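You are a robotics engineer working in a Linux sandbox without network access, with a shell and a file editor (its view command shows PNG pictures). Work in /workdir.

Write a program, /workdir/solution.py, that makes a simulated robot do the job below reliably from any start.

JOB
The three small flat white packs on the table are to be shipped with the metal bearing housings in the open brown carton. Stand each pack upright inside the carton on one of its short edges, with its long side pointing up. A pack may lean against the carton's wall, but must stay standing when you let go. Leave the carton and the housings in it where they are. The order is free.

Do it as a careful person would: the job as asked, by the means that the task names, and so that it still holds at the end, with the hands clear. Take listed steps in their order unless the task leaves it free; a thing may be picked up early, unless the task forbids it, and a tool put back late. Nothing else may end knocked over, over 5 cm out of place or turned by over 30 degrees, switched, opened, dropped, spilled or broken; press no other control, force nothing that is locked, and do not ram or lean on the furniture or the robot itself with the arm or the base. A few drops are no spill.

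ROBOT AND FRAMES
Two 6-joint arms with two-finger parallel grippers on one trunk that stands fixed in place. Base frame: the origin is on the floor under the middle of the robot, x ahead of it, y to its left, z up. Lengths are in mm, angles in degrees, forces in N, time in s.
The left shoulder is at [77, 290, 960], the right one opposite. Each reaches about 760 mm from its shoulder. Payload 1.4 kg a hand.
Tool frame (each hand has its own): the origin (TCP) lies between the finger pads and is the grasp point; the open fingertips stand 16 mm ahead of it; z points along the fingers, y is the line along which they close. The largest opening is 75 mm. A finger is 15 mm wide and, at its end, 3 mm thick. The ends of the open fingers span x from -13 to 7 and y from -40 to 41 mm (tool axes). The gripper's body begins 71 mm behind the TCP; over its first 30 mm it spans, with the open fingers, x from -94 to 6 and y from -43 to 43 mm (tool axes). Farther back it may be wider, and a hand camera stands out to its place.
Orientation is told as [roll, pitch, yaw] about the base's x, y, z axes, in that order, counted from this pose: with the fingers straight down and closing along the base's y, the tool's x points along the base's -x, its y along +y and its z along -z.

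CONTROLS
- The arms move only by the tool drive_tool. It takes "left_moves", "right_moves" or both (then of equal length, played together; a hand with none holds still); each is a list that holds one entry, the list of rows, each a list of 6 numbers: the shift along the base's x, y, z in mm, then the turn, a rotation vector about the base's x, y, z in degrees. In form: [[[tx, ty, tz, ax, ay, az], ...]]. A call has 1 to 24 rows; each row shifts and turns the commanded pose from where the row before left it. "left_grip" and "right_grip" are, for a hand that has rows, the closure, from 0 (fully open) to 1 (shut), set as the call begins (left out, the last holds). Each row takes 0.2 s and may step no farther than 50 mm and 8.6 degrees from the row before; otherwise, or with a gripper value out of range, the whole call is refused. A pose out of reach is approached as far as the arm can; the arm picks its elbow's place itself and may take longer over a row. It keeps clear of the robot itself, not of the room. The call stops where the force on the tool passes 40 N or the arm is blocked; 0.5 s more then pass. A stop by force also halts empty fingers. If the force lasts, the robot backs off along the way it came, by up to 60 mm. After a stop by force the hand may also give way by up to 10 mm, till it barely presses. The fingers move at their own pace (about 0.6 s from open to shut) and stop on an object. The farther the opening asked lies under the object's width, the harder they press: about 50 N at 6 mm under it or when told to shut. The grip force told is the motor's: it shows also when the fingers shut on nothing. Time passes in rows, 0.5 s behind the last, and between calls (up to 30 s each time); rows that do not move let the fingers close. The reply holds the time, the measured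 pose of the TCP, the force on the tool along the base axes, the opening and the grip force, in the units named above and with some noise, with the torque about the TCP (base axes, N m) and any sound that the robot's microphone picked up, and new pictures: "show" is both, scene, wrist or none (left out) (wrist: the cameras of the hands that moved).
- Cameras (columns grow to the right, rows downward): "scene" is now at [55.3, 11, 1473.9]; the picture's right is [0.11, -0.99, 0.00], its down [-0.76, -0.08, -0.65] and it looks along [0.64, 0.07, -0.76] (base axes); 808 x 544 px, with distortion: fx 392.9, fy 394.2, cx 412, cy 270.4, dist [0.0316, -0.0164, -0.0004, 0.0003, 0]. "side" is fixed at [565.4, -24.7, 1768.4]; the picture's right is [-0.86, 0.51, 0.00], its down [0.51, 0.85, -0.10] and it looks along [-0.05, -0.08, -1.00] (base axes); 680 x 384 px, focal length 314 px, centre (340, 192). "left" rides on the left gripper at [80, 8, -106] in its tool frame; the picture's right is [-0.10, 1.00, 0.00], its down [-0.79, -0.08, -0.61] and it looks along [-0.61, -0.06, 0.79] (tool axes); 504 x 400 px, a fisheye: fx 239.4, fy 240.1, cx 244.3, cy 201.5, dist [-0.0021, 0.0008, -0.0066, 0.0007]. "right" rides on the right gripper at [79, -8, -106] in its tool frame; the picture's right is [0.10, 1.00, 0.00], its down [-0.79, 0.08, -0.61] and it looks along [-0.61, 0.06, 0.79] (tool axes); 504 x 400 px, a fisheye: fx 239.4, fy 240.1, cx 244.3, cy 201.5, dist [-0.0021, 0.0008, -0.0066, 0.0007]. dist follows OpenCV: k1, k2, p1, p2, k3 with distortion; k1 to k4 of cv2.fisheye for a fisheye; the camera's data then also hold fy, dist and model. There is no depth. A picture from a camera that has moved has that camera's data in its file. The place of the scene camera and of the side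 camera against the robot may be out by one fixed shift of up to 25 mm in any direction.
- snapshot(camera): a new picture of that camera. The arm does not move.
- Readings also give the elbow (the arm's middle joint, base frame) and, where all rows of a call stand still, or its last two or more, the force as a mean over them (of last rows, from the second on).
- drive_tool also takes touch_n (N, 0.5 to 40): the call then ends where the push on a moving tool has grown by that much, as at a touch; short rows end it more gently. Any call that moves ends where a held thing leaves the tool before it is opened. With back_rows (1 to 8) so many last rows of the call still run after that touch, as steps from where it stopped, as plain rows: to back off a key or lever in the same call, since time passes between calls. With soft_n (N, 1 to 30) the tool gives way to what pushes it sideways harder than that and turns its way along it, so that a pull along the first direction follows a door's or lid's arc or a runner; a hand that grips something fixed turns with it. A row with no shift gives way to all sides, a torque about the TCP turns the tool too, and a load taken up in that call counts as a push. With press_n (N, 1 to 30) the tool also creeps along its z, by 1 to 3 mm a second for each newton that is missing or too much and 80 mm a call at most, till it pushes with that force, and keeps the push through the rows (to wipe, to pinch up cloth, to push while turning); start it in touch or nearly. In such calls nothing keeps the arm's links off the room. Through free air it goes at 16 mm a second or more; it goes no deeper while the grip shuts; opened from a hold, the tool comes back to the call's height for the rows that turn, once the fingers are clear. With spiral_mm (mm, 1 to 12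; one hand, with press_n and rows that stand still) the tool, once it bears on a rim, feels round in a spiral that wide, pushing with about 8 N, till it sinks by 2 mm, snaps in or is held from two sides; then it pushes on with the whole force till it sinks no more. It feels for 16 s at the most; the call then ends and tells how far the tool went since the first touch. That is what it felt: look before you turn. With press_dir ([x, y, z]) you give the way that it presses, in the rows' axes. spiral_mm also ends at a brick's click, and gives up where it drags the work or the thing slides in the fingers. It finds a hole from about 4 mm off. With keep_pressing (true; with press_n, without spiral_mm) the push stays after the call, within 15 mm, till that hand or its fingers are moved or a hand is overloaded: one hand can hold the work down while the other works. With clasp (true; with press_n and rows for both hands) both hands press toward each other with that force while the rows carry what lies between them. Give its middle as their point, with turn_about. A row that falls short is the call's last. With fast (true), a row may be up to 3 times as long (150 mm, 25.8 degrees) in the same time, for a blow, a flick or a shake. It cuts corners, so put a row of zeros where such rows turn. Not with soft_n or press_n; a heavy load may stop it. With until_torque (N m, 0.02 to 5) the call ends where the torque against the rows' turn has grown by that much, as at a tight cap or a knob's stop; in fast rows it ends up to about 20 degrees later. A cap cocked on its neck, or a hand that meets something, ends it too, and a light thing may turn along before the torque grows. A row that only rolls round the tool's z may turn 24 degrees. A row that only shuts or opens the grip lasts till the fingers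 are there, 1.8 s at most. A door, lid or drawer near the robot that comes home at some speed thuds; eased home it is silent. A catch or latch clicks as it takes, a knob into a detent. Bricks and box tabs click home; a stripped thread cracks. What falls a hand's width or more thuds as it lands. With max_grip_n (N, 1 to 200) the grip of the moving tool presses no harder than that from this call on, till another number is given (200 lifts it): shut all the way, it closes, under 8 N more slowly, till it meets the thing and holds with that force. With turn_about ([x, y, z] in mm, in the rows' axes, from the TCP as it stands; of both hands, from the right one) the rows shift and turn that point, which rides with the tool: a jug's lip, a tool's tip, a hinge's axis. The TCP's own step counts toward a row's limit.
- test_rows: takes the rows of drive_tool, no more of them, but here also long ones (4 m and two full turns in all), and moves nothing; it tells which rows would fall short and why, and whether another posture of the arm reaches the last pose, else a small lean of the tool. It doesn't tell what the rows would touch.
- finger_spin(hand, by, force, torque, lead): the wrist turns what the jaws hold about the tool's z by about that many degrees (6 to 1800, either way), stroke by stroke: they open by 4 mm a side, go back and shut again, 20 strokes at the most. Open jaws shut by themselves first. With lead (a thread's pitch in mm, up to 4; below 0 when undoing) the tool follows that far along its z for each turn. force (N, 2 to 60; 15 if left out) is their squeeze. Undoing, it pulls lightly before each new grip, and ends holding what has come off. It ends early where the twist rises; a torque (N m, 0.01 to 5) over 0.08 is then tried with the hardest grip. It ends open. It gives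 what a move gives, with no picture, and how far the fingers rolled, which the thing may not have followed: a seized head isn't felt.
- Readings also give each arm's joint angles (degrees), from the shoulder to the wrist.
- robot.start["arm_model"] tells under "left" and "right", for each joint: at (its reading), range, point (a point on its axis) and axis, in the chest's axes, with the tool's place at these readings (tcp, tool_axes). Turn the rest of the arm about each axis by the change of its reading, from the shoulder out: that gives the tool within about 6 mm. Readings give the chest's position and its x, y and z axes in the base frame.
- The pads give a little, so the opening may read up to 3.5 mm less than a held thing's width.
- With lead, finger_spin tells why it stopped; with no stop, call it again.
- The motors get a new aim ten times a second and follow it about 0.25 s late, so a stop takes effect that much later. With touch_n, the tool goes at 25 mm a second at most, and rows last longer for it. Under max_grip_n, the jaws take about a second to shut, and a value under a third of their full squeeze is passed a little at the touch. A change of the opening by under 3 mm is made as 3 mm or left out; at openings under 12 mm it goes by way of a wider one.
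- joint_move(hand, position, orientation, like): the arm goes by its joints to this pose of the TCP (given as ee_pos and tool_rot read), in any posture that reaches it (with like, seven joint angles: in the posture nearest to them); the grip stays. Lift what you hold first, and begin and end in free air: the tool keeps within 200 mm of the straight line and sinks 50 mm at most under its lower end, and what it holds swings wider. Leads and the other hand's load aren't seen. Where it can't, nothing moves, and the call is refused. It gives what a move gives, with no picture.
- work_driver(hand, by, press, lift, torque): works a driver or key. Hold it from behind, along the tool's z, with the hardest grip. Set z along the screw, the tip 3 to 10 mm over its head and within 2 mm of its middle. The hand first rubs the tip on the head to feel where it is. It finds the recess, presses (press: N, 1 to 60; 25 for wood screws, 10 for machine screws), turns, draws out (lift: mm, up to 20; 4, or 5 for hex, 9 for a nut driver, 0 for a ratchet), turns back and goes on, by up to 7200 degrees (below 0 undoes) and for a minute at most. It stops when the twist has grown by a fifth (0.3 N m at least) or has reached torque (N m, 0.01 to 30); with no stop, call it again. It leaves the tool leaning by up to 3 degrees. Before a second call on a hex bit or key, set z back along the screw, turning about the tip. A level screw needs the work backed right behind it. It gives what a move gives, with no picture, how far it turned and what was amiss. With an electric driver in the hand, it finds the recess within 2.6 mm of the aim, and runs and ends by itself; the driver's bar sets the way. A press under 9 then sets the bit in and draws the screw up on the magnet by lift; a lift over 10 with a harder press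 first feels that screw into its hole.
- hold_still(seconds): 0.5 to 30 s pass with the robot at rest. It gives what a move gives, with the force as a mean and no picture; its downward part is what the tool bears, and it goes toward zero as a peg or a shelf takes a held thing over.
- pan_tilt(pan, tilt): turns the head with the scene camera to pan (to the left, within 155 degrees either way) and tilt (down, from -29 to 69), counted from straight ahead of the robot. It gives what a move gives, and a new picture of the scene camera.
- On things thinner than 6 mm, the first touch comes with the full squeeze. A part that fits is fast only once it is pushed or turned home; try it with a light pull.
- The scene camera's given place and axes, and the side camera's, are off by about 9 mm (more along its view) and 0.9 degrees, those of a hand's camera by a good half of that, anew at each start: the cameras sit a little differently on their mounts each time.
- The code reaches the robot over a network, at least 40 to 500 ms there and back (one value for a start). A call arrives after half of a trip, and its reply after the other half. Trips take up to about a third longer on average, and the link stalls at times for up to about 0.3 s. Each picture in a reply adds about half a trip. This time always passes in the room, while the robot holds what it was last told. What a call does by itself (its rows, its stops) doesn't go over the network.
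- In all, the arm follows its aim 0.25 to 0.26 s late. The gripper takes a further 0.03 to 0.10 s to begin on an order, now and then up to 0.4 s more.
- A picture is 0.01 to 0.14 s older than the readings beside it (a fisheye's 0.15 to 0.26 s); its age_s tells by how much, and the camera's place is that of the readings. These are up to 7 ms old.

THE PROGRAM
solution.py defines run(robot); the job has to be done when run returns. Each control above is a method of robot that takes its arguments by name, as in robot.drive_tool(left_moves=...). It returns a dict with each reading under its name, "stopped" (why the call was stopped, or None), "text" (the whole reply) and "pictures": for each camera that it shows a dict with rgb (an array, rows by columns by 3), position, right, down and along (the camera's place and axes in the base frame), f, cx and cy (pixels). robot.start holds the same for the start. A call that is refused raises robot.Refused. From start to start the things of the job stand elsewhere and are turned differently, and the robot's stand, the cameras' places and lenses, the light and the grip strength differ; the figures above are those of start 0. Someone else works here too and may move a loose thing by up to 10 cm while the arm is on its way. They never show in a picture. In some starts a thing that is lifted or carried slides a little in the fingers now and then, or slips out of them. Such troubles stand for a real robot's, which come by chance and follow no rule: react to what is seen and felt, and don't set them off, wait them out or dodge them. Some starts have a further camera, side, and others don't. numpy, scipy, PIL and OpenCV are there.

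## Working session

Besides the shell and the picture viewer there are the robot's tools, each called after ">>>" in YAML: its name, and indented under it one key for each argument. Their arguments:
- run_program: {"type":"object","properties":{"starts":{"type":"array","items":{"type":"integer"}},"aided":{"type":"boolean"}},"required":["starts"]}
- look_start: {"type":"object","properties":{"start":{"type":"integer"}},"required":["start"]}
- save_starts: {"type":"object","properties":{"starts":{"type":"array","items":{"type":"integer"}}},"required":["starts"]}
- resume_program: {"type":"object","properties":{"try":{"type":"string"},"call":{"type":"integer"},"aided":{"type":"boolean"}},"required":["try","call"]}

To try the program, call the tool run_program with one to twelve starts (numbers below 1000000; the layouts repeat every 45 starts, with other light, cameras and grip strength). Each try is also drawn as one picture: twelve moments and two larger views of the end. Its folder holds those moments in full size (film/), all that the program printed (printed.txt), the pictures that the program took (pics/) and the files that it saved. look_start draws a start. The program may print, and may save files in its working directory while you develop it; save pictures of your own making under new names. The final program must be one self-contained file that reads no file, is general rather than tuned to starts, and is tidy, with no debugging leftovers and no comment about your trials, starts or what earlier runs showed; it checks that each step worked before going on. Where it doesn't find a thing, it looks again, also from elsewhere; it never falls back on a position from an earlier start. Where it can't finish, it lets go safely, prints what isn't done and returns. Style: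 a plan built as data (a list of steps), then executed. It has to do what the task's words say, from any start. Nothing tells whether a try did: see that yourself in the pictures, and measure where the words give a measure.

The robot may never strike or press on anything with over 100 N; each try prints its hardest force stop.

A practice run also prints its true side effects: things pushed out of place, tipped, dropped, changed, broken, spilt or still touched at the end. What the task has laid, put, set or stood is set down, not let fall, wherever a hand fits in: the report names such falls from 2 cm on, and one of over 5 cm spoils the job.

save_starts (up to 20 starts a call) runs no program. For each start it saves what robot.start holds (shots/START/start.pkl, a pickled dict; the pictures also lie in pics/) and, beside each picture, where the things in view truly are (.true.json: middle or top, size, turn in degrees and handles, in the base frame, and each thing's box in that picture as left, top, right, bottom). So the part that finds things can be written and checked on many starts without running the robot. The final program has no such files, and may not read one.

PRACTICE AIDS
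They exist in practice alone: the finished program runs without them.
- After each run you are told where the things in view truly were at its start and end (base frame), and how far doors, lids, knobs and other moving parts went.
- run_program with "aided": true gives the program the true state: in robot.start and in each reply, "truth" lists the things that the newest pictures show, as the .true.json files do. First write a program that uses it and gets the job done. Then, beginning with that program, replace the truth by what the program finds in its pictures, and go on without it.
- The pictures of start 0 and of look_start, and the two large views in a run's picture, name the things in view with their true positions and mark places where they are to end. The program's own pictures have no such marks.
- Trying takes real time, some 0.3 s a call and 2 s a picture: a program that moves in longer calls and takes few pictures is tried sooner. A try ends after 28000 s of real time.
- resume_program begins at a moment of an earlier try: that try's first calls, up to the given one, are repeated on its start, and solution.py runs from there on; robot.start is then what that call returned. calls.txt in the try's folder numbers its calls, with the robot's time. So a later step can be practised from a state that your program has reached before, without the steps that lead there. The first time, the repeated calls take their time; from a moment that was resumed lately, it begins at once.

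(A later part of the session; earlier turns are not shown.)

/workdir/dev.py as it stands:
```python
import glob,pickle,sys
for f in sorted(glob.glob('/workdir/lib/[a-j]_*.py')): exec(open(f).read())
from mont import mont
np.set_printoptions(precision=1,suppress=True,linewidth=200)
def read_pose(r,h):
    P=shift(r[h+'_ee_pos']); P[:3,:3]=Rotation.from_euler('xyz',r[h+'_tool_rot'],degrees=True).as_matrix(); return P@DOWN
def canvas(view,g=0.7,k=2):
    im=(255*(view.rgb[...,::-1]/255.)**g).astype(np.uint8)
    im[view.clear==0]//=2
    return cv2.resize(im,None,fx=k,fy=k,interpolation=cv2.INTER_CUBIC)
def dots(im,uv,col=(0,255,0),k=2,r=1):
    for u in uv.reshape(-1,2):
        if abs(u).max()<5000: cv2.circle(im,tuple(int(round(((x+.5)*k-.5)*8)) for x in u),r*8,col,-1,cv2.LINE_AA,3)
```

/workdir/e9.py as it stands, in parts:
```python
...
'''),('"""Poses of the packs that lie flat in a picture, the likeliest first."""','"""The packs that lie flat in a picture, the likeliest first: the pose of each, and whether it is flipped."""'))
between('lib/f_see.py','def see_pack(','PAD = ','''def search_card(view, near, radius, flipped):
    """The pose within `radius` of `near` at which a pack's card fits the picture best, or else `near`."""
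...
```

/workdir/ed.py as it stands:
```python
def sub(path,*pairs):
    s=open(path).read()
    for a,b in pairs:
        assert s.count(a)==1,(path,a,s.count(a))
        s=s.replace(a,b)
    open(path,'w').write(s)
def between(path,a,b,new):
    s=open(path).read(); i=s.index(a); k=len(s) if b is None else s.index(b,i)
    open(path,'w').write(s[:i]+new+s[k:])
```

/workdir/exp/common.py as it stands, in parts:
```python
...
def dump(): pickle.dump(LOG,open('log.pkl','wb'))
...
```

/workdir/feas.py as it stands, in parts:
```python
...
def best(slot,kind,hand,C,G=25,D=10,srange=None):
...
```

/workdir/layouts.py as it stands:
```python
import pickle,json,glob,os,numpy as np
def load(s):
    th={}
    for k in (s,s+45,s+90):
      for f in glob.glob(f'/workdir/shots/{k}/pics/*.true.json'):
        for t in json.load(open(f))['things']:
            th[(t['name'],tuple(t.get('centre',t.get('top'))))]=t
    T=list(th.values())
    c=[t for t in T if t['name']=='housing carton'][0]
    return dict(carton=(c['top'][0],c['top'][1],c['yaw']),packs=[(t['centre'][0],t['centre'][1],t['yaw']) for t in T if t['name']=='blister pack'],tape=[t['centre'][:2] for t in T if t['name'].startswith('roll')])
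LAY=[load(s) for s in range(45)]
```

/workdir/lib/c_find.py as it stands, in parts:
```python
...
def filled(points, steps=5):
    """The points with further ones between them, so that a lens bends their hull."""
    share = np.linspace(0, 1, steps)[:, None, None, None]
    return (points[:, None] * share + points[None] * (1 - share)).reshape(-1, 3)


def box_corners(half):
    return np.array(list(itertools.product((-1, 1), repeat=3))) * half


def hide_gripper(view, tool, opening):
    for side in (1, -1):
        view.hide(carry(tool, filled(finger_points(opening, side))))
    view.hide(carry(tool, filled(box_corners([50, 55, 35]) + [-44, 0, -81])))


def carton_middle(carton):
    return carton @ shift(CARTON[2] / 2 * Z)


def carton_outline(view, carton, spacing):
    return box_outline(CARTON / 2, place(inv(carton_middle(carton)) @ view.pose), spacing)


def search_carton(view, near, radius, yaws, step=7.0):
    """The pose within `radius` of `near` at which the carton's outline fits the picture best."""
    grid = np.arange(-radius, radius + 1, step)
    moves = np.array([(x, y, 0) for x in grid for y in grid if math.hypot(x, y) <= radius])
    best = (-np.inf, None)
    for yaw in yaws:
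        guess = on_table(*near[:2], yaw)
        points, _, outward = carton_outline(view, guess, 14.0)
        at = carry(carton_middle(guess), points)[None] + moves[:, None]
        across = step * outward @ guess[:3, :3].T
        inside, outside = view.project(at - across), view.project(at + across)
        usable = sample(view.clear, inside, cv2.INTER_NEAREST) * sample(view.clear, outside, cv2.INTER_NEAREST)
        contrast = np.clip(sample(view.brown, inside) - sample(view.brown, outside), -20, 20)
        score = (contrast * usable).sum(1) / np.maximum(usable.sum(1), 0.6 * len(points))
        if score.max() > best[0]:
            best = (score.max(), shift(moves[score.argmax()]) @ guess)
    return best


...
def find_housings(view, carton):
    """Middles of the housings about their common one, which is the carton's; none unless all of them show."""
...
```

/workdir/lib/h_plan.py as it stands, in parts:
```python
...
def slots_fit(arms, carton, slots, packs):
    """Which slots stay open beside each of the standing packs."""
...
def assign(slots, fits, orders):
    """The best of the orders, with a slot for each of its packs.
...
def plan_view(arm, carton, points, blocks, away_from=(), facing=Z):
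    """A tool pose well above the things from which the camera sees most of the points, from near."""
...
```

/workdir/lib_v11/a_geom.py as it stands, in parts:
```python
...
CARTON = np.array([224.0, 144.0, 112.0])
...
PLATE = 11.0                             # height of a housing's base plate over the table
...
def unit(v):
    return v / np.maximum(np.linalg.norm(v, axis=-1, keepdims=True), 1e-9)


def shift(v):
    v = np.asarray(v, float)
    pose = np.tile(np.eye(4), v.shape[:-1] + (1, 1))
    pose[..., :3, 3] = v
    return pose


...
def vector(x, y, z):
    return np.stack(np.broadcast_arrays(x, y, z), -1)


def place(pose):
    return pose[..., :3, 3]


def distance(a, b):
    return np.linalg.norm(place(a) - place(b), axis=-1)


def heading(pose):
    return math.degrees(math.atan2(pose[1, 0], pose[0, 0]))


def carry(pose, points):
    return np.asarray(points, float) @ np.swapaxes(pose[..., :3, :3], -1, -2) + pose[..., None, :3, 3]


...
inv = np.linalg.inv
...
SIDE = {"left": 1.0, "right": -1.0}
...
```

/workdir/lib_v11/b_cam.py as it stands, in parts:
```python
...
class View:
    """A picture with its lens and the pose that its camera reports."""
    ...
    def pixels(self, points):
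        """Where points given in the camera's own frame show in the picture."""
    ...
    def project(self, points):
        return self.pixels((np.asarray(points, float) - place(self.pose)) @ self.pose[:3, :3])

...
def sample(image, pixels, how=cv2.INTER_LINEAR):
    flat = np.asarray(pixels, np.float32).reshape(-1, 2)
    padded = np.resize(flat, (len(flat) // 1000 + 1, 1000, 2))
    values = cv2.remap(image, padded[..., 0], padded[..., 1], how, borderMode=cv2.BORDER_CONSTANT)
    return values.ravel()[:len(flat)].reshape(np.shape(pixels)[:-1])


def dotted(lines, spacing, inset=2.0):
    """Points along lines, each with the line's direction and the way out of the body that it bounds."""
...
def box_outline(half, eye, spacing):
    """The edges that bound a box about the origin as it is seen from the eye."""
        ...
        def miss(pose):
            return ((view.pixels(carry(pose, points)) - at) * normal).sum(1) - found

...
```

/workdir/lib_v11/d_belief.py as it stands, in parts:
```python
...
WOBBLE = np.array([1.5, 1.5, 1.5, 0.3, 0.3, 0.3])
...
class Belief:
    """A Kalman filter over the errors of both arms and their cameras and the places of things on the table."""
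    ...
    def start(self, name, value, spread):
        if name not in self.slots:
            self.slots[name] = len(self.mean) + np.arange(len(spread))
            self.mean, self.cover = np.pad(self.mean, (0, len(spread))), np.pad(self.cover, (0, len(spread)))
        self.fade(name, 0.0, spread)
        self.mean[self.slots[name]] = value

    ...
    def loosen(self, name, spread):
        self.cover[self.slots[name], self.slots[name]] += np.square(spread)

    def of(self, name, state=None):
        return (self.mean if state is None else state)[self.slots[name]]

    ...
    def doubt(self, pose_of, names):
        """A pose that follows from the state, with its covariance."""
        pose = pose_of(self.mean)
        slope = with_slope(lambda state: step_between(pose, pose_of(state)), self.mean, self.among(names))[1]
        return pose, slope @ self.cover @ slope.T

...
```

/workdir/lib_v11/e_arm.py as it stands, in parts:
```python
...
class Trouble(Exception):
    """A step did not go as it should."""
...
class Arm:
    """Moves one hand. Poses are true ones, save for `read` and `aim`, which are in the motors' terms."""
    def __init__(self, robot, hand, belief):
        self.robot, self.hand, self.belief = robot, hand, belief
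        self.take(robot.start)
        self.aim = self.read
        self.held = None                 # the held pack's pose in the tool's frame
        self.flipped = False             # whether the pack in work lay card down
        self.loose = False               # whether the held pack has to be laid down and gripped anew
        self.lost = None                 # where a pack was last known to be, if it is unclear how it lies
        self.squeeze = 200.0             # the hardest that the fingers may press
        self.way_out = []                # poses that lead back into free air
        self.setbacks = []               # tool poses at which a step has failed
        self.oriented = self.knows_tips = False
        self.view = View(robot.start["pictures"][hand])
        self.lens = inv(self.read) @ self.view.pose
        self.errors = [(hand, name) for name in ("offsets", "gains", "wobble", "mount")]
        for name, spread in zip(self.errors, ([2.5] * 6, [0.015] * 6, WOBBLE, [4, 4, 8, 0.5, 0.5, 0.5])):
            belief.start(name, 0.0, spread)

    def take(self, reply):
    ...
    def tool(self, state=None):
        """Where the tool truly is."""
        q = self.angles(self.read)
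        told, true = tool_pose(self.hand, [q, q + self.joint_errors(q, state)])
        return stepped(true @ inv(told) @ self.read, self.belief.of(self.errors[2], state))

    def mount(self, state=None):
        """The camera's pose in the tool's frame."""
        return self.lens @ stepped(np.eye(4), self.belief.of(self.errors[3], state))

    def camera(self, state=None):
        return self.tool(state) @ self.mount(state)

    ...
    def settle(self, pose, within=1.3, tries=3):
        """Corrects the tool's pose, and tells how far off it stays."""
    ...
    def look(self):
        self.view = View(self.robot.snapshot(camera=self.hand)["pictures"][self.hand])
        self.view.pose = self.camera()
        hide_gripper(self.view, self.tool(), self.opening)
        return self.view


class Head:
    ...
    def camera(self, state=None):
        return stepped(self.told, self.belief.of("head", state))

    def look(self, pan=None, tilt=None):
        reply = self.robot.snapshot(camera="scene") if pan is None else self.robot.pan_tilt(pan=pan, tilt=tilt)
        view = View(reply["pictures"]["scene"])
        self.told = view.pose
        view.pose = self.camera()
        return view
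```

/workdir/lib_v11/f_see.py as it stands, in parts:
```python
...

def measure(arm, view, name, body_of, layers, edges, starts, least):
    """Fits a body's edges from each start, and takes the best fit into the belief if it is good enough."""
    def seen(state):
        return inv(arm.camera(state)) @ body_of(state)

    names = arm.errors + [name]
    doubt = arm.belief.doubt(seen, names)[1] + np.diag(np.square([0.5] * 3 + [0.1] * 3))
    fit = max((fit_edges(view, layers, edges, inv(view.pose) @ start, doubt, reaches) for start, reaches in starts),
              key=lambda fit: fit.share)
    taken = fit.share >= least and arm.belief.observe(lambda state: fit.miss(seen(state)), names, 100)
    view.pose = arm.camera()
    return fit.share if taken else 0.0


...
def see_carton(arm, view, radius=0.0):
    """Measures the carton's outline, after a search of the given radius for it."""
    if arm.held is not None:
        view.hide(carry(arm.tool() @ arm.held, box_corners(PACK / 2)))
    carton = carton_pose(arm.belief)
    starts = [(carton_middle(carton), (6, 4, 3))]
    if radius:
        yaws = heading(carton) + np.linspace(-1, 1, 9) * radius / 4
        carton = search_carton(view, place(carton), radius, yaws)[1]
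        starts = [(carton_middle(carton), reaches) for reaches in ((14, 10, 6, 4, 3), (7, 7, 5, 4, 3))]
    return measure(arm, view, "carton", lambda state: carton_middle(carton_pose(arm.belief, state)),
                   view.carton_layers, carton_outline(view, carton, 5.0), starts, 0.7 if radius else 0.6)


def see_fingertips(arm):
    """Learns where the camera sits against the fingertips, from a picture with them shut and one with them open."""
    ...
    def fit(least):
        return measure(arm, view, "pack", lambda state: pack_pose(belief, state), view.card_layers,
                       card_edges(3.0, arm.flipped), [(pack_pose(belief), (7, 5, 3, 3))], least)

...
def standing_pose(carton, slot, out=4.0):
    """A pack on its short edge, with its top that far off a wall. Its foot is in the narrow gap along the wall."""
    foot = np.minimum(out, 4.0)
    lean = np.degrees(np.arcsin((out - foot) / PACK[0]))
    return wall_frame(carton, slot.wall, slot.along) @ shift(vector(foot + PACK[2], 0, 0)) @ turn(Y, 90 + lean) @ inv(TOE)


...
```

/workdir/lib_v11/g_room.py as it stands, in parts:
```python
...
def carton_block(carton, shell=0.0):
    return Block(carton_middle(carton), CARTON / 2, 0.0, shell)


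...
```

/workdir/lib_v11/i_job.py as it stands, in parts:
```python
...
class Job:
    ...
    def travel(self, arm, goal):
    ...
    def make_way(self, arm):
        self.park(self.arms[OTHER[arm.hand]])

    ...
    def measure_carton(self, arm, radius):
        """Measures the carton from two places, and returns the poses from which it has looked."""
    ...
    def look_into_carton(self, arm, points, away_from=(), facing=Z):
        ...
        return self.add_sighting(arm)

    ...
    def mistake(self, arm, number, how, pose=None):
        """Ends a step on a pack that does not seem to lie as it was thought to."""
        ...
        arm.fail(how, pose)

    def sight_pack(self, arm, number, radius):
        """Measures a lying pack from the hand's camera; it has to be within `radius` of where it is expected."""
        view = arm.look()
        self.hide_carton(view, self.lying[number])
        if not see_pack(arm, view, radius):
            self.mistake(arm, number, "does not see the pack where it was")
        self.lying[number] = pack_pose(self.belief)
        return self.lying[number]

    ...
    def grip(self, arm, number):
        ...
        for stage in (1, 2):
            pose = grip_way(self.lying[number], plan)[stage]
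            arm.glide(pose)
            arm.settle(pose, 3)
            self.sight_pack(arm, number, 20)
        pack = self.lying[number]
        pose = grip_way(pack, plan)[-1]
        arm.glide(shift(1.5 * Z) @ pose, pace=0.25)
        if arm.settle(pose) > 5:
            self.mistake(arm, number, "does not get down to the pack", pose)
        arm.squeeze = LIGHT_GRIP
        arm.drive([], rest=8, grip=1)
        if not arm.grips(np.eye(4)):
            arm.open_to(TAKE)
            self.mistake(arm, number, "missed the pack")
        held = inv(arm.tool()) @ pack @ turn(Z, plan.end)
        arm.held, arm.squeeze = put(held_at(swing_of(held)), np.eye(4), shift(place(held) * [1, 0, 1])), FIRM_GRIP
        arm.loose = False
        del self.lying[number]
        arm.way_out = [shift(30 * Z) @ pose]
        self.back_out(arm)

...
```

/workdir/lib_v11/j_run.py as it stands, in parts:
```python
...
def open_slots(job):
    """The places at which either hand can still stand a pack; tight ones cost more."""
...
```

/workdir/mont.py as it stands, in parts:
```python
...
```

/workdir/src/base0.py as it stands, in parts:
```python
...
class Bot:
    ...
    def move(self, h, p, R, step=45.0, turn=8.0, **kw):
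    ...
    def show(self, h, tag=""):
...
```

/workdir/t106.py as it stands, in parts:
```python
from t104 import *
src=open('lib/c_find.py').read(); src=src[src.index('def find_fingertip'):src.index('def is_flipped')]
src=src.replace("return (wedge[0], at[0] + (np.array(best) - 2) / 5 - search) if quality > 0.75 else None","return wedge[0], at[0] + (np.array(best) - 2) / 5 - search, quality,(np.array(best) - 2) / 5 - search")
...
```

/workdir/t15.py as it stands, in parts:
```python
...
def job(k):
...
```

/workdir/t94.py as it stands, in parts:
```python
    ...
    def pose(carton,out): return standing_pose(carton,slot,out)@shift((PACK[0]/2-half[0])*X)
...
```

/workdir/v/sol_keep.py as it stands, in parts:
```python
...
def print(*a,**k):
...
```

View /workdir/v/a.png

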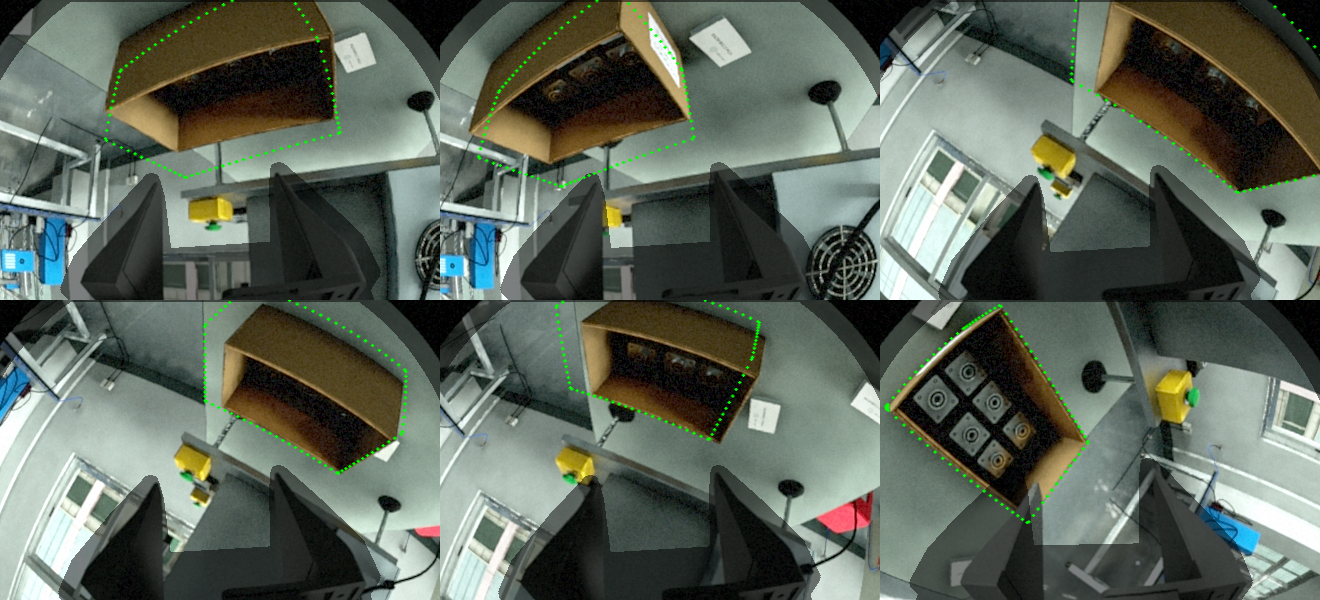

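```bash
cd /workdir && cat > t108.py <<'E'
from t15 import *
def stats(j,arm,pts):
    blocks=[carton_block(shift(25*Z)@j.carton),*j.press]; tried=[]; out=[]
    for n in range(2):
        t=plan_view(arm,j.carton,pts,blocks,tried); tried.append(t); v=copy.copy(arm.view); v.pose=t@arm.mount()
        p=carry(carton_middle(j.carton),carton_outline(v,j.carton,5.)[0]); px=v.project(p)
        cl=cv2.erode(v.clear,np.ones((25,25),np.uint8))
        out.append((sample(cl,px,cv2.INTER_NEAREST).mean(),-unit(place(carton_middle(j.carton))-place(v.pose))[2],distance(v.pose,carton_middle(j.carton))))
    return np.array(out)
R={'old':[],'new':[]}
for k in map(int,sys.argv[1:]):
    j=job(k); s=f'{k} '
    for hand,arm in j.arms.items():
        arm.view=View(j.head.robot.start['pictures'][hand]); arm.view.pose=arm.camera(); hide_gripper(arm.view,arm.tool(),75)
        for name,pts in (('old',filled(box_corners(CARTON/2)[1::2],3)),('new',filled(box_corners(CARTON/2+[12,12,0]),3))):
            try: o=stats(j,arm,carry(carton_middle(j.carton),pts))
            except Trouble: s+=' none'; continue
            R[name].append(o); s+=f" {name} {' '.join('%.2f/%.2f/%.0f'%tuple(x) for x in o)}"
        s+=' |'
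    print(s)
for n in R: print(n,np.mean(R[n],(0,1)).round(2).tolist(),np.percentile(np.reshape(R[n],(-1,3)),10,axis=0).round(2).tolist())
E
OMP_NUM_THREADS=1 python t108.py 6 13 31 7 37 23 0 1 2 3 40 44
```

```text
6  old 0.76/0.68/286 0.77/0.64/303 new 0.87/0.71/330 0.89/0.76/359 | old 0.46/0.73/265 0.66/0.67/290 new 0.87/0.71/330 0.91/0.87/362 |
13  old 0.78/0.68/286 0.78/0.64/303 new 0.88/0.71/330 0.93/0.87/362 | old 0.76/0.68/286 0.46/0.73/265 new 0.88/0.71/330 0.93/0.87/362 |
31  old 0.62/0.68/286 0.64/0.64/303 new 0.85/0.75/312 0.87/0.79/345 | old 0.60/0.68/286 0.55/0.67/290 new 0.81/0.74/318 0.88/0.90/303 |
7  old 0.63/0.67/290 0.69/0.74/318 new 0.75/0.71/330 0.91/0.71/330 | old 0.77/0.68/286 0.53/0.79/295 new 0.89/0.71/330 0.95/0.84/375 |
37  old 0.77/0.68/286 0.66/0.64/303 new 0.95/0.79/295 0.83/0.74/318 | old 0.77/0.68/286 0.74/0.64/303 new 0.78/0.79/295 0.94/0.74/318 |
23  old 0.81/0.64/303 0.68/0.71/330 new 0.81/0.64/303 0.68/0.71/330 | old 0.70/0.73/265 0.68/0.64/303 new 0.78/0.74/318 0.87/0.84/328 |
0  old 0.70/0.64/303 0.84/0.75/312 new 0.91/0.71/330 0.90/0.78/299 | old 0.78/0.68/286 0.80/0.64/303 new 0.93/0.74/314 0.89/0.79/349 |
1  old 0.66/0.73/265 0.74/0.64/303 new 0.82/0.74/314 0.87/0.74/314 | old 0.55/0.69/283 0.66/0.68/286 new 0.90/0.64/303 0.85/0.71/330 |
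2  old 0.75/0.68/286 0.74/0.83/281 new 0.78/0.79/295 0.91/0.74/318 | old 0.74/0.72/269 0.73/0.64/303 new 0.97/0.79/295 0.85/0.74/318 |
3  old 0.55/0.69/283 0.67/0.68/286 new 0.87/0.83/281 0.82/0.79/295 | old 0.73/0.72/269 0.71/0.64/303 new 0.86/0.79/295 0.98/0.79/349 |
40  old 0.61/0.72/269 0.76/0.67/290 new 0.83/0.75/312 0.81/0.76/359 | old 0.73/0.68/286 0.54/0.64/303 new 0.91/0.78/299 0.90/0.75/312 |
44  old 0.70/0.73/265 0.81/0.69/283 new 0.86/0.90/305 0.79/0.74/318 | old 0.73/0.68/286 0.70/0.64/303 new 0.84/0.79/295 0.90/0.75/312 |
old [0.69, 0.68, 290.02] [0.55, 0.64, 267.98]
new [0.87, 0.76, 321.47] [0.79, 0.71, 295.22]
```

```bash
cd /workdir && cat > t109.py <<'E'
from dev import *
import os,time
st=pickle.load(open('shots/0/start.pkl','rb'))
if not os.path.exists('first.pkl'):
    D=[]
    for run in sorted(glob.glob('runs/05[0-6]*')):
        if not os.path.exists(run+'/log.pkl'): continue
        L=pickle.load(open(run+'/log.pkl','rb')); c0=L[0]['carton']
        if c0 is None: continue
        for hand in SIDE:
            es=[e for e in L[:16] if e.get('hand')==hand and e['step']=='orient'][:2]
            D+=[(run[5:],hand,n,c0,e['pic']) for n,e in enumerate(es)]
    pickle.dump(D,open('first.pkl','wb'))
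D=pickle.load(open('first.pkl','rb')); part=int(sys.argv[1]); S=[]; t=time.time()
for run,hand,n,c0,pic in D[part::2]:
    B=Belief(); arm=Arm(types.SimpleNamespace(start=st),hand,B); B.start('carton',[*place(c0)[:2],heading(c0)],[15,15,1])
    v=View(pic); arm.read=v.pose@inv(arm.lens); v.pose=arm.camera(); hide_gripper(v,arm.tool(),75)
    s=see_carton(arm,v,70); S.append(s)
    if 0<s<0.8: print(run,hand,n,round(s,2),end='; ')
S=np.array(S); print('\n',len(S),'zero',(S==0).sum(),'<.8',((S>0)&(S<.8)).sum(),'<.9',((S>=.8)&(S<.9)).sum(),'time',(time.time()-t)/len(S))
E
export OMP_NUM_THREADS=1; python t109.py 0 > /tmp/a.txt; python t109.py 1 > /tmp/b.txt; cat /tmp/a.txt /tmp/b.txt
```

```text
051_start135 right 0 0.74; 051_start165 left 0 0.79; 051_start51 left 0 0.76; 052_start227 left 0 0.79; 052_start230 left 0 0.78; 052_start240 right 0 0.79; 053_start246 left 0 0.8; 053_start246 right 0 0.78; 055_start249 left 0 0.73; 055_start250 right 0 0.77; 055_start253 right 0 0.71; 055_start259 left 0 0.78; 055_start260 left 0 0.78; 056_start232 right 0 0.78; 056_start267 left 0 0.74; 
 118 zero 13 <.8 15 <.9 31 time 0.15764661764694474
052_start227 right 1 0.79; 052_start230 left 1 0.72; 052_start240 left 1 0.79; 052_start254 left 1 0.79; 052_start257 left 1 0.77; 053_start234 left 1 0.76; 053_start239 right 1 0.77; 053_start244 right 1 0.79; 053_start245 left 1 0.78; 053_start245 right 1 0.77; 053_start246 right 1 0.76; 055_start248 left 1 0.72; 055_start249 left 1 0.73; 056_start256 left 1 0.8; 056_start267 right 1 0.73; 056_start276 left 1 0.79; 056_start293 left 1 0.72; 
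 118 zero 14 <.8 17 <.9 30 time 0.15355213415824762
```

```bash
cd /workdir && python - <<'E'
from ed import *
sub('lib/c_find.py',
('''def search_carton(view, near, radius, yaws, step=7.0):
    """The pose within `radius` of `near` at which the carton's outline fits the picture best."""
    grid = np.arange(-radius, radius + 1, step)
    moves = np.array([(x, y, 0) for x in grid for y in grid if math.hypot(x, y) <= radius])
''','''def search_carton(view, near, radius, yaws, heights=(0,), step=7.0):
    """The pose within `radius` of `near` at which the carton's outline fits the picture best.

    Other heights than the table's allow for a camera whose own pose is in doubt."""
    grid = np.arange(-radius, radius + 1, step)
    moves = np.array([move for move in itertools.product(grid, grid, heights) if math.hypot(*move[:2]) <= radius])
'''))
sub('lib/f_see.py',
("carton = search_carton(view, place(carton), radius, yaws)[1]","carton = search_carton(view, place(carton), radius, yaws, np.linspace(-0.5, 0.5, 7) * radius)[1]"))
E
export OMP_NUM_THREADS=1; python t109.py 0 > /tmp/a.txt & python t109.py 1 > /tmp/b.txt; wait; cat /tmp/a.txt /tmp/b.txt
```

```text
051_start135 right 0 0.74; 051_start165 left 0 0.8; 051_start186 left 0 0.79; 051_start51 left 0 0.76; 052_start227 left 0 0.79; 052_start230 left 0 0.78; 052_start240 right 0 0.79; 053_start246 left 0 0.8; 053_start246 right 0 0.78; 055_start250 right 0 0.77; 055_start259 left 0 0.78; 055_start260 left 0 0.78; 056_start232 right 0 0.78; 056_start265 right 0 0.8; 056_start267 left 0 0.74; 056_start276 right 0 0.79; 056_start293 left 0 0.75; 
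 118 zero 5 <.8 17 <.9 36 time 0.41065830093319133
051_start166 left 1 0.77; 052_start240 left 1 0.73; 052_start247 left 1 0.71; 052_start251 left 1 0.8; 052_start254 left 1 0.78; 052_start257 left 1 0.78; 053_start234 left 1 0.74; 053_start239 right 1 0.77; 053_start244 right 1 0.79; 053_start245 left 1 0.77; 053_start245 right 1 0.76; 053_start246 right 1 0.76; 055_start248 left 1 0.79; 055_start258 left 1 0.8; 055_start259 right 1 0.71; 056_start256 left 1 0.79; 056_start267 right 1 0.75; 056_start268 left 1 0.8; 056_start276 left 1 0.78; 056_start283 left 1 0.78; 
 118 zero 12 <.8 20 <.9 32 time 0.40731624829567087
```

```bash
cd /workdir && cat > t110.py <<'E'
from dev import *
st=pickle.load(open('shots/0/start.pkl','rb')); D=pickle.load(open('first.pkl','rb')); ims=[]
_fe=fit_edges; FITS=[]
def fit_edges(*a): FITS.append(_fe(*a)); return FITS[-1]
for run,hand,n,c0,pic in D:
    B=Belief(); arm=Arm(types.SimpleNamespace(start=st),hand,B); B.start('carton',[*place(c0)[:2],heading(c0)],[15,15,1])
    v=View(pic); arm.read=v.pose@inv(arm.lens); v.pose=arm.camera(); hide_gripper(v,arm.tool(),75); FITS.clear()
    s=see_carton(arm,v,70)
    if s<0.74:
        f=max(FITS,key=lambda f:f.share); im=canvas(v,0.6,1); e=box_outline(CARTON/2,place(inv(f.pose)),8.)
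        dots(im,v.pixels(carry(f.pose,e[0])),k=1); im=im[:240,40:460].copy(); cv2.putText(im,f'{run[9:]}{hand[0]} {s:.2f} {f.share:.2f}',(5,232),0,0.6,(0,255,255),2); ims.append(im)
    if len(ims)==12: break
cv2.imwrite('v/a.png',np.vstack([np.hstack(ims[i:i+3]) for i in range(0,12,3)]))
E
OMP_NUM_THREADS=1 python t110.py
```

```text
Traceback (most recent call last):
  File "/workdir/t110.py", line 10, in <module>
    f=max(FITS,key=lambda f:f.share); im=canvas(v,0.6,1); e=box_outline(CARTON/2,place(inv(f.pose)),8.)
ValueError: max() iterable argument is empty
```

```bash
cd /workdir && sed -i 's/^for run,hand,n,c0,pic in D:/import dev; dev.fit_edges=fit_edges\nfor run,hand,n,c0,pic in D:/' t110.py && OMP_NUM_THREADS=1 python t110.py
```

```text
(no output)
```

View /workdir/v/a.png

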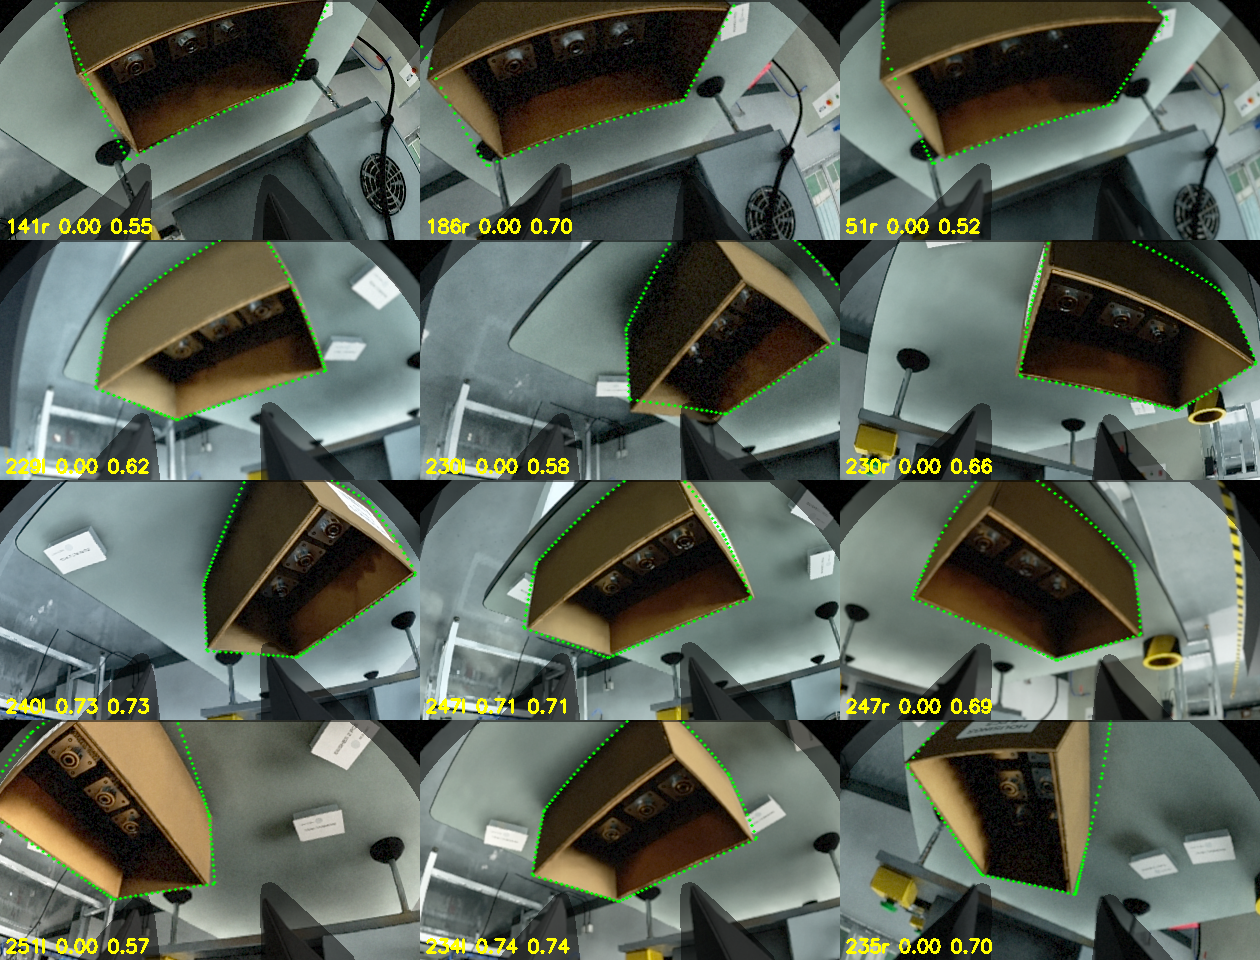

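```bash
cd /workdir && python - <<'E'
s=open('t108.py').read()
s=s.replace("(('old',filled(box_corners(CARTON/2)[1::2],3)),('new',filled(box_corners(CARTON/2+[12,12,0]),3)))","(('old',np.vstack([FL[::2],RING(1.3)])),('new',np.vstack([FL[::3],RING(1.3),RING(1.15)-CARTON*Z])))")
s=s.replace("R={","FL=vector(*np.mgrid[-95:96:19, -55:56:22].reshape(2, -1), PLATE-56)\ndef RING(k): return dotted([(a,b,Z) for a,b in zip(C4*[k,k,1],np.roll(C4,1,0)*[k,k,1])],30)[0]\nC4=np.array([(1,1,1),(1,-1,1),(-1,-1,1),(-1,1,1)])*CARTON/2\nR={")
open('t108b.py','w').write(s)
E
OMP_NUM_THREADS=1 python t108b.py 6 13 31 7 37 23 0 1 2 3 40 44
```

```text
6  old 0.88/0.90/350 0.70/0.79/297 new 0.85/0.71/327 0.88/0.87/359 | old 0.70/0.79/297 0.98/0.84/374 new 0.85/0.71/327 0.78/0.83/378 |
13  old 0.90/0.89/352 0.72/0.87/270 new 0.94/0.86/364 0.93/0.74/318 | old 0.90/0.89/352 0.72/0.87/269 new 0.89/0.83/330 0.80/0.92/341 |
31  old 0.87/0.83/330 0.49/0.86/271 new 0.85/0.79/297 0.85/0.86/364 | old 0.95/0.89/353 0.86/0.90/304 new 0.86/0.90/304 1.00/0.82/333 |
7  old 0.98/0.93/339 0.85/0.90/303 new 0.98/0.93/339 0.91/0.80/341 | old 0.74/0.86/318 0.93/0.83/377 new 0.90/0.83/329 0.84/0.83/377 |
37  old 0.95/0.87/314 0.93/0.75/312 new 0.95/0.87/314 0.93/0.75/312 | old 0.95/0.83/329 0.89/0.87/314 new 0.95/0.83/329 0.81/0.74/316 |
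23  old 0.88/0.70/332 0.67/0.76/362 new 0.89/0.70/333 0.68/0.66/294 | old 0.91/0.89/352 0.78/0.98/320 new 0.88/0.86/317 0.78/0.89/352 |
0  old 0.86/0.87/313 0.91/0.80/341 new 0.91/0.71/327 0.84/0.79/297 | old 0.76/0.89/353 0.89/0.83/329 new 0.96/0.76/361 0.82/0.93/338 |
1  old 1.00/0.90/349 0.86/0.84/325 new 0.90/0.80/342 0.89/0.75/311 | old 1.00/0.86/318 0.87/0.86/318 new 1.00/0.86/318 0.88/0.86/318 |
2  old 0.93/0.92/341 0.89/0.90/349 new 0.88/0.92/296 1.00/0.83/379 | old 0.76/0.84/326 1.00/0.90/348 new 0.81/0.80/293 1.00/0.87/363 |
3  old 0.91/0.84/326 0.93/0.92/299 new 0.91/0.76/309 0.93/0.77/357 | old 0.79/0.86/318 0.77/0.94/332 new 0.86/0.83/329 1.00/0.76/361 |
40  old 0.66/0.95/332 0.88/0.83/378 new 0.76/0.74/315 0.85/0.75/363 | old 0.86/0.90/349 0.91/0.87/315 new 0.86/0.90/349 0.92/0.83/379 |
44  old 0.84/0.83/283 0.85/0.89/352 new 0.86/0.89/306 0.91/0.89/352 | old 0.90/0.90/305 0.98/0.90/349 new 0.82/0.92/297 0.87/0.73/320 |
old [0.86, 0.87, 327.8] [0.72, 0.8, 296.82]
new [0.88, 0.82, 332.81] [0.81, 0.73, 297.17]
```

```bash
cd /workdir && python - <<'E'
s=open('t108b.py').read()
s=s.replace("np.vstack([FL[::2],RING(1.3)])","np.vstack([FL[::2],filled(box_corners(CARTON/2+[25,25,0])[1::2],3)])").replace("np.vstack([FL[::3],RING(1.3),RING(1.15)-CARTON*Z])","np.vstack([FL[::3],filled(box_corners(CARTON/2+[25,25,0])[1::2],3)])")
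open('t108b.py','w').write(s)
E
OMP_NUM_THREADS=1 python t108b.py 6 13 31 7 37 23 0 1 2 3 40 44 | cut -c1-150 | (head -4; tail -2)
```

```text
6  old 0.82/0.84/374 0.70/0.79/297 new 0.92/0.84/374 0.82/0.84/373 | old 0.82/0.84/374 0.70/0.79/297 new 0.93/0.84/374 0.82/0.84/373 |
13  old 0.78/0.90/305 0.83/0.89/352 new 0.72/0.87/270 0.74/0.73/319 | old 0.80/0.90/305 0.83/0.89/351 new 0.71/0.87/270 0.73/0.73/319 |
31  old 0.85/0.86/363 0.93/0.83/380 new 0.86/0.86/364 0.77/0.66/294 | old 0.86/0.90/304 0.96/0.89/352 new 0.86/0.90/303 0.95/0.89/353 |
7  old 0.98/0.93/339 0.82/0.84/327 new 0.82/0.84/326 0.86/0.89/353 | old 0.65/0.82/284 0.80/0.74/317 new 0.79/0.67/290 0.66/0.86/318 |
```

```bash
cd /workdir && python - <<'E'
from ed import *
between('lib/i_job.py','    def measure_carton(self, arm, radius):','    def look_into_carton(self','''    def measure_carton(self, arm, radius):
        """Measures the carton from two places from which its floor and its whole outline show."""
        points = np.vstack([vector(*np.mgrid[-95:96:19, -55:56:22].reshape(2, -1), PLATE)[::2],
                            box_outline(CARTON * [0.65, 0.65, 1], 1000 * Z, 30.0)[0]])
        seen, tried = 0, []
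        while seen < 2 and len(tried) < 5:
            blocks = [carton_block(shift(25 * Z) @ self.carton), *self.press]
            tried.append(plan_view(arm, self.carton, carry(self.carton, points), blocks, tried))
            self.travel(arm, tried[-1])
            seen += see_carton(arm, arm.look(), 25 if seen else radius, 0.7 if seen or len(tried) > 3 else 0.8) > 0
        if not seen:
            raise Trouble(f"the {arm.hand} hand's camera does not find the carton")

    def orient(self, arm):
        """Learns from the carton how far the arm is from its readings, and where the housings lie."""
        if arm.misses >= MISSES:
            arm.forget()
            self.belief.loosen("carton", [10, 10, 2])
        self.make_way(arm)
        arm.knows_tips = see_fingertips(arm)
        self.measure_carton(arm, 70)
        arm.oriented = True
        if not len(self.housings):
            floor = carry(self.carton, vector(*np.mgrid[-95:96:19, -55:56:22].reshape(2, -1), PLATE))
            self.housings = find_housings(self.look_into_carton(arm, floor), self.carton)

''')
E
grep -n "oriented\|knows_tips\|see_carton(" lib/*.py; cat ed.py
```

```text
lib/e_arm.py:32:        self.oriented = self.knows_tips = False
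lib/f_see.py:39:def see_carton(arm, view, radius=0.0):
lib/i_job.py:228:        if "carton" in self.belief.slots and see_carton(self.head, view):
lib/i_job.py:235:        see_carton(self.head, view, 14)
lib/i_job.py:247:            seen += see_carton(arm, arm.look(), 25 if seen else radius, 0.7 if seen or len(tried) > 3 else 0.8) > 0
lib/i_job.py:257:        arm.knows_tips = see_fingertips(arm)
lib/i_job.py:259:        arm.oriented = True
lib/i_job.py:276:        if see_carton(arm, view) or see_carton(arm, view, 20):
lib/i_job.py:279:        return see_carton(arm, view, 50) > 0
lib/i_job.py:300:        arm.knows_tips = arm.knows_tips or see_fingertips(arm)
lib/i_job.py:465:        see_carton(arm, arm.look())
lib/j_run.py:59:    orient = [Step(f"orient the {hand} arm", job.orient, (arm,)) for hand, arm in job.arms.items() if not arm.oriented]
def sub(path,*pairs):
    s=open(path).read()
    for a,b in pairs:
        assert s.count(a)==1,(path,a,s.count(a))
        s=s.replace(a,b)
    open(path,'w').write(s)
def between(path,a,b,new):
    s=open(path).read(); i=s.index(a); k=len(s) if b is None else s.index(b,i)
    open(path,'w').write(s[:i]+new+s[k:])
```

```bash
cd /workdir && python - <<'E'
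from ed import *
sub('lib/i_job.py',
("""        if arm.misses >= MISSES:
            arm.forget()
            self.belief.loosen("carton", [10, 10, 2])
        self.make_way(arm)
""","""        self.make_way(arm)
        arm.forget()
"""),
("""        if arm.settle(pose) > 5:
            self.mistake(arm, number, "does not get down to the pack", pose)
""","""        if arm.settle(pose) > 9:
            self.miss(arm, number, "does not get down to the pack", pose)
"""),
("""            self.mistake(arm, number, "missed the pack")
""","""            self.miss(arm, number, "missed the pack")
"""),
("""        arm.loose = False
        del self.lying[number]
""","""        arm.loose, arm.misses = False, 0
        del self.lying[number]
"""),
("""    def sight_pack(self, arm, number, radius):
""","""    def miss(self, arm, number, how, pose=None):
        \"\"\"Ends a grip that has gone amiss. After two in a row, the arm has to be oriented anew.\"\"\"
        arm.misses += 1
        arm.oriented = arm.misses < 2
        self.mistake(arm, number, how, pose)

    def sight_pack(self, arm, number, radius):
"""))
sub('lib/e_arm.py',
("""        self.oriented = self.knows_tips = False
        self.view""","""        self.view"""),
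("""        for name, spread in zip(self.errors, ([2.5] * 6, [0.015] * 6, WOBBLE, [4, 4, 8, 0.5, 0.5, 0.5])):
            belief.start(name, 0.0, spread)
""","""        self.forget()

    def forget(self):
        \"\"\"Drops what has been learnt of the errors of the arm and its camera.\"\"\"
        self.oriented = self.knows_tips = False
        self.misses = 0                  # grips in a row that have gone amiss
        for name, spread in zip(self.errors, ([2.5] * 6, [0.015] * 6, WOBBLE, [4, 4, 8, 0.5, 0.5, 0.5])):
            self.belief.start(name, 0.0, spread)
"""))
sub('lib/f_see.py',
('''def see_carton(arm, view, radius=0.0):
    """Measures the carton's outline, after a search of the given radius for it."""''','''def see_carton(arm, view, radius=0.0, least=0.6):
    """Measures the carton's outline, after a search of the given radius for it; the `least` share of it has to fit."""'''),
("starts, 0.7 if radius else 0.6)","starts, least)"))
sub('lib/i_job.py',
("see_carton(self.head, view, 14)","see_carton(self.head, view, 14, 0.7)"),
("see_carton(arm, view, 20):","see_carton(arm, view, 20, 0.7):"),
("see_carton(arm, view, 50) > 0","see_carton(arm, view, 50, 0.7) > 0"))
E
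sed -i 's/s=see_carton(arm,v,70)/s=see_carton(arm,v,70,0.7)/' t109.py t110.py; ./mk.sh; grep -n "view.pose\b" lib/e_arm.py
```

```text
2407 solution.py
33:        self.lens = inv(self.read) @ self.view.pose
184:        self.view.pose = self.camera()
203:        self.told = view.pose
204:        view.pose = self.camera()
```

```bash
cd /workdir && cat t93.py | head -40
```

```text
import glob,re,collections,sys
rows=[]
for f in sorted(glob.glob('runs/0[4-9]*/log.txt')):
    L=open(f).read().split('\n')
    for i,l in enumerate(L):
        if 'stand the pack in the carton' in l:
            d=dict(re.findall(r'(\w+)=([-\d.]+)',l)); res='?'; 
            for m in L[i+1:i+40]:
                if m.startswith('trouble'): res='T:'+m[9:50]; break
                if m.startswith('  standing'):
                    a=re.search(r'est\(c\) \[(.*?)\] true-est \[(.*?)\] tilt (\d+)',m)
                    if a:
                        e=[float(x) for x in a[1].split()]; t=[float(x) for x in a[2].split()]
                        res=f'z{e[2]+t[2]:.0f} tilt{a[3]} d({t[0]:.0f},{t[1]:.0f})'
                    break
            rows.append((f[5:17],int(float(d['wall'])),*(int(float(d.get(k,0))) for k in('along','tip','lean','rest','drop')),res))
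lo=int(sys.argv[1])
for r in sorted(rows,key=lambda r:(r[6],abs(r[3]))):
    if r[6]>=lo: print(*r)
print(collections.Counter((r[6],r[7][:3]) for r in rows))
```

```bash
cd /workdir && python t93.py 26 | cut -c1-90
```

```text
043_start141 1 48 -6 26 16 26 T:the left hand is held up on its way into 
051_start148 1 36 -12 24 16 26 z38 tilt90 d(5,0)
051_start193 1 -36 12 24 16 26 z38 tilt90 d(6,-4)
053_start225 1 36 -12 20 11 26 z38 tilt90 d(4,-2)
056_start238 1 30 -12 24 16 26 z38 tilt90 d(3,-4)
051_start193 1 24 -18 22 16 26 z38 tilt90 d(-6,-1)
043_start187 3 -12 24 6 3 26 z38 tilt90 d(-5,-2)
051_start148 0 30 24 18 16 26 T:the pack does not hang in the fingers as 
051_start187 0 30 24 14 11 26 z38 tilt90 d(-3,-1)
056_start283 0 24 24 10 7 26 T:the pack has turned in the fingers
043_start186 1 42 -6 28 11 35 T:the left hand is held up on its way into 
043_start186 1 24 -6 34 16 35 z38 tilt90 d(-7,-4)
043_start193 1 48 -6 34 16 35 T:the left hand is held up on its way into 
051_start141 1 -42 6 32 16 35 z38 tilt90 d(-0,-4)
051_start51/ 1 48 -6 28 11 35 z58 tilt87 d(-4,-1)
056_start276 1 -48 6 28 11 35 T:the right hand cannot get the pack down t
043_start141 1 -36 12 30 16 35 z38 tilt90 d(-8,-4)
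043_start148 1 -42 12 30 16 35 z38 tilt90 d(-4,-2)
043_start186 1 -42 12 30 16 35 z38 tilt90 d(-0,-4)
051_start186 1 24 -12 30 16 35 z28 tilt90 d(52,-3)
051_start51/ 1 -42 12 30 16 35 z38 tilt90 d(-2,-0)
056_start231 1 12 -12 30 16 35 z39 tilt107 d(14,6)
056_start276 1 12 -12 30 16 35 z38 tilt90 d(-4,-4)
056_start283 1 -30 12 30 16 35 z38 tilt90 d(1,-4)
051_start141 1 30 -18 22 11 35 z38 tilt90 d(-0,-4)
051_start148 1 -24 18 22 11 35 z38 tilt90 d(-0,-3)
043_start141 0 18 24 18 11 35 z38 tilt90 d(-4,-6)
043_start148 2 -18 -24 18 11 35 z38 tilt90 d(4,1)
051_start141 0 18 24 18 11 35 z38 tilt90 d(-4,-4)
051_start148 2 -18 -24 18 11 35 z38 tilt90 d(3,-2)
051_start193 2 -18 -24 14 7 35 z38 tilt90 d(3,0)
056_start231 0 18 24 18 11 35 z38 tilt90 d(-4,-6)
056_start238 0 24 24 18 11 35 z38 tilt90 d(-0,17)
056_start238 2 -18 -24 18 11 35 z38 tilt90 d(3,-12)
056_start276 0 18 24 18 11 35 z38 tilt90 d(-4,-6)
043_start141 2 -36 -30 14 11 35 z58 tilt88 d(3,-6)
043_start186 0 36 30 14 11 35 z38 tilt90 d(-3,4)
051_start186 0 36 30 14 11 35 z38 tilt90 d(-0,-19)
051_start51/ 0 36 30 14 11 35 z38 tilt90 d(-4,-2)
056_start231 2 -36 -30 22 21 35 z35 tilt155 d(-42,7)
056_start276 2 -36 -30 18 16 35 z45 tilt121 d(-12,-14)
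Counter({(0, 'z38'): 143, (35, 'z38'): 22, (9, 'z38'): 15, (26, 'z38'): 7, (16, 'z38'): 7,
```

```bash
cd /workdir && cat > t111.py <<'E'
from t15 import *
j=job(int(sys.argv[1])); c=j.belief.of('carton').copy()
for dx in map(float,sys.argv[2:]):
    j.belief.start('carton',c+[dx,0,0],[1,1,1]); s=open_slots(j); print('dx',dx)
    for h in SIDE:
        for w in range(4):
            o=s[(s.hand==h)&(s.wall==w)]
            if len(o): print(' ',h,w,' '.join(f"{o.along[i]}:{o.cost[i]:.0f}(t{o.tip[i]} l{o.lean[i]} r{o.rest[i]} d{o.drop[i]})" for i in range(len(o))))
    print('  ->',[(x.hand,x.wall,x.along) for x in assign(s,slots_fit(j.arms,j.carton,s,standing_pose(j.carton,s)),{1:[[0,0]]*3})[1]])
E
OMP_NUM_THREADS=1 python t111.py 6 0 5 10 | sed 's/np.int64//g; s/np.str_//g'; grep housings runs/056_start231/log.txt runs/056_start276/log.txt
```

```text
dx 0.0
  left 2 18:37(t24 l14 r7 d35) 24:42(t24 l18 r11 d35) 30:47(t24 l22 r21 d26) 36:59(t30 l10 r7 d35)
  left 3 -54:71(t-30 l22 r21 d26) -48:68(t-30 l22 r21 d26) -42:67(t-30 l22 r21 d26) -36:58(t-18 l28 r21 d35) -30:55(t-12 l32 r21 d35) -24:46(t-12 l30 r16 d35) -18:44(t-12 l30 r16 d35) -12:43(t-12 l30 r16 d35) -6:44(t-12 l28 r21 d26) 0:40(t-24 l20 r21 d16) 6:37(t-24 l20 r21 d16) 12:35(t-18 l22 r16 d26) 18:33(t-18 l22 r16 d26) 24:32(t-18 l22 r16 d26) 30:31(t-12 l24 r16 d26)
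  right 0 -36:85(t-30 l22 r21 d35)
  right 3 -42:43(t12 l30 r16 d35) -36:43(t12 l30 r16 d35) -30:43(t6 l34 r16 d35) -24:45(t6 l34 r16 d35) -18:47(t6 l34 r16 d35) -12:56(t6 l36 r21 d35) -6:60(t6 l36 r21 d35)
  -> [(('left'), (2), (18)), (('left'), (3), (30)), (('right'), (3), (-42))]
dx 5.0
  left 2 18:41(t24 l18 r11 d35) 24:49(t24 l22 r16 d35) 30:65(t30 l6 r3 d35) 36:60(t30 l10 r7 d35)
  left 3 -42:71(t-30 l22 r21 d26) -36:68(t-30 l22 r21 d26) -30:67(t-30 l22 r21 d26) -24:56(t-12 l32 r21 d35) -18:48(t-12 l30 r16 d35) -12:45(t-12 l30 r16 d35) -6:43(t-12 l30 r16 d35) 0:43(t-12 l30 r16 d35) 24:35(t-18 l22 r16 d26) 36:33(t-12 l24 r16 d26) 42:35(t-6 l26 r16 d26)
  right 3 -54:47(t0 l34 r16 d35) -48:43(t6 l34 r16 d35) -42:43(t6 l34 r16 d35) -36:44(t6 l34 r16 d35) -30:46(t6 l34 r16 d35) -24:49(t6 l34 r16 d35) -18:57(t6 l36 r21 d35)
  -> [(('left'), (2), (18)), (('right'), (3), (-48)), (('left'), (3), (36))]
dx 10.0
  left 2 36:64(t30 l14 r11 d35)
  left 3 -30:71(t-30 l22 r21 d26) -24:69(t-30 l22 r21 d26) -18:58(t-12 l32 r21 d35) -12:55(t-12 l32 r21 d35) -6:46(t-12 l30 r16 d35) 0:44(t-12 l30 r16 d35) 6:43(t-12 l30 r16 d35) 12:43(t-12 l30 r16 d35)
  right 3 -60:49(t0 l34 r16 d35) -54:57(t0 l36 r21 d35) -48:44(t6 l34 r16 d35) -42:45(t6 l34 r16 d35) -36:47(t6 l34 r16 d35) -30:56(t6 l36 r21 d35) -24:59(t6 l36 r21 d35)
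  -> [(('left'), (2), (36)), (('left'), (3), (12)), (('right'), (3), (-48))]
runs/056_start231/log.txt:  housings [(-66, -30), (-66, 29), (-3, 28), (4, -26), (64, -26), (69, 27)]
runs/056_start276/log.txt:  housings [(-67, -31), (-67, 29), (-3, 28), (4, -26), (64, -27), (69, 26)]
```

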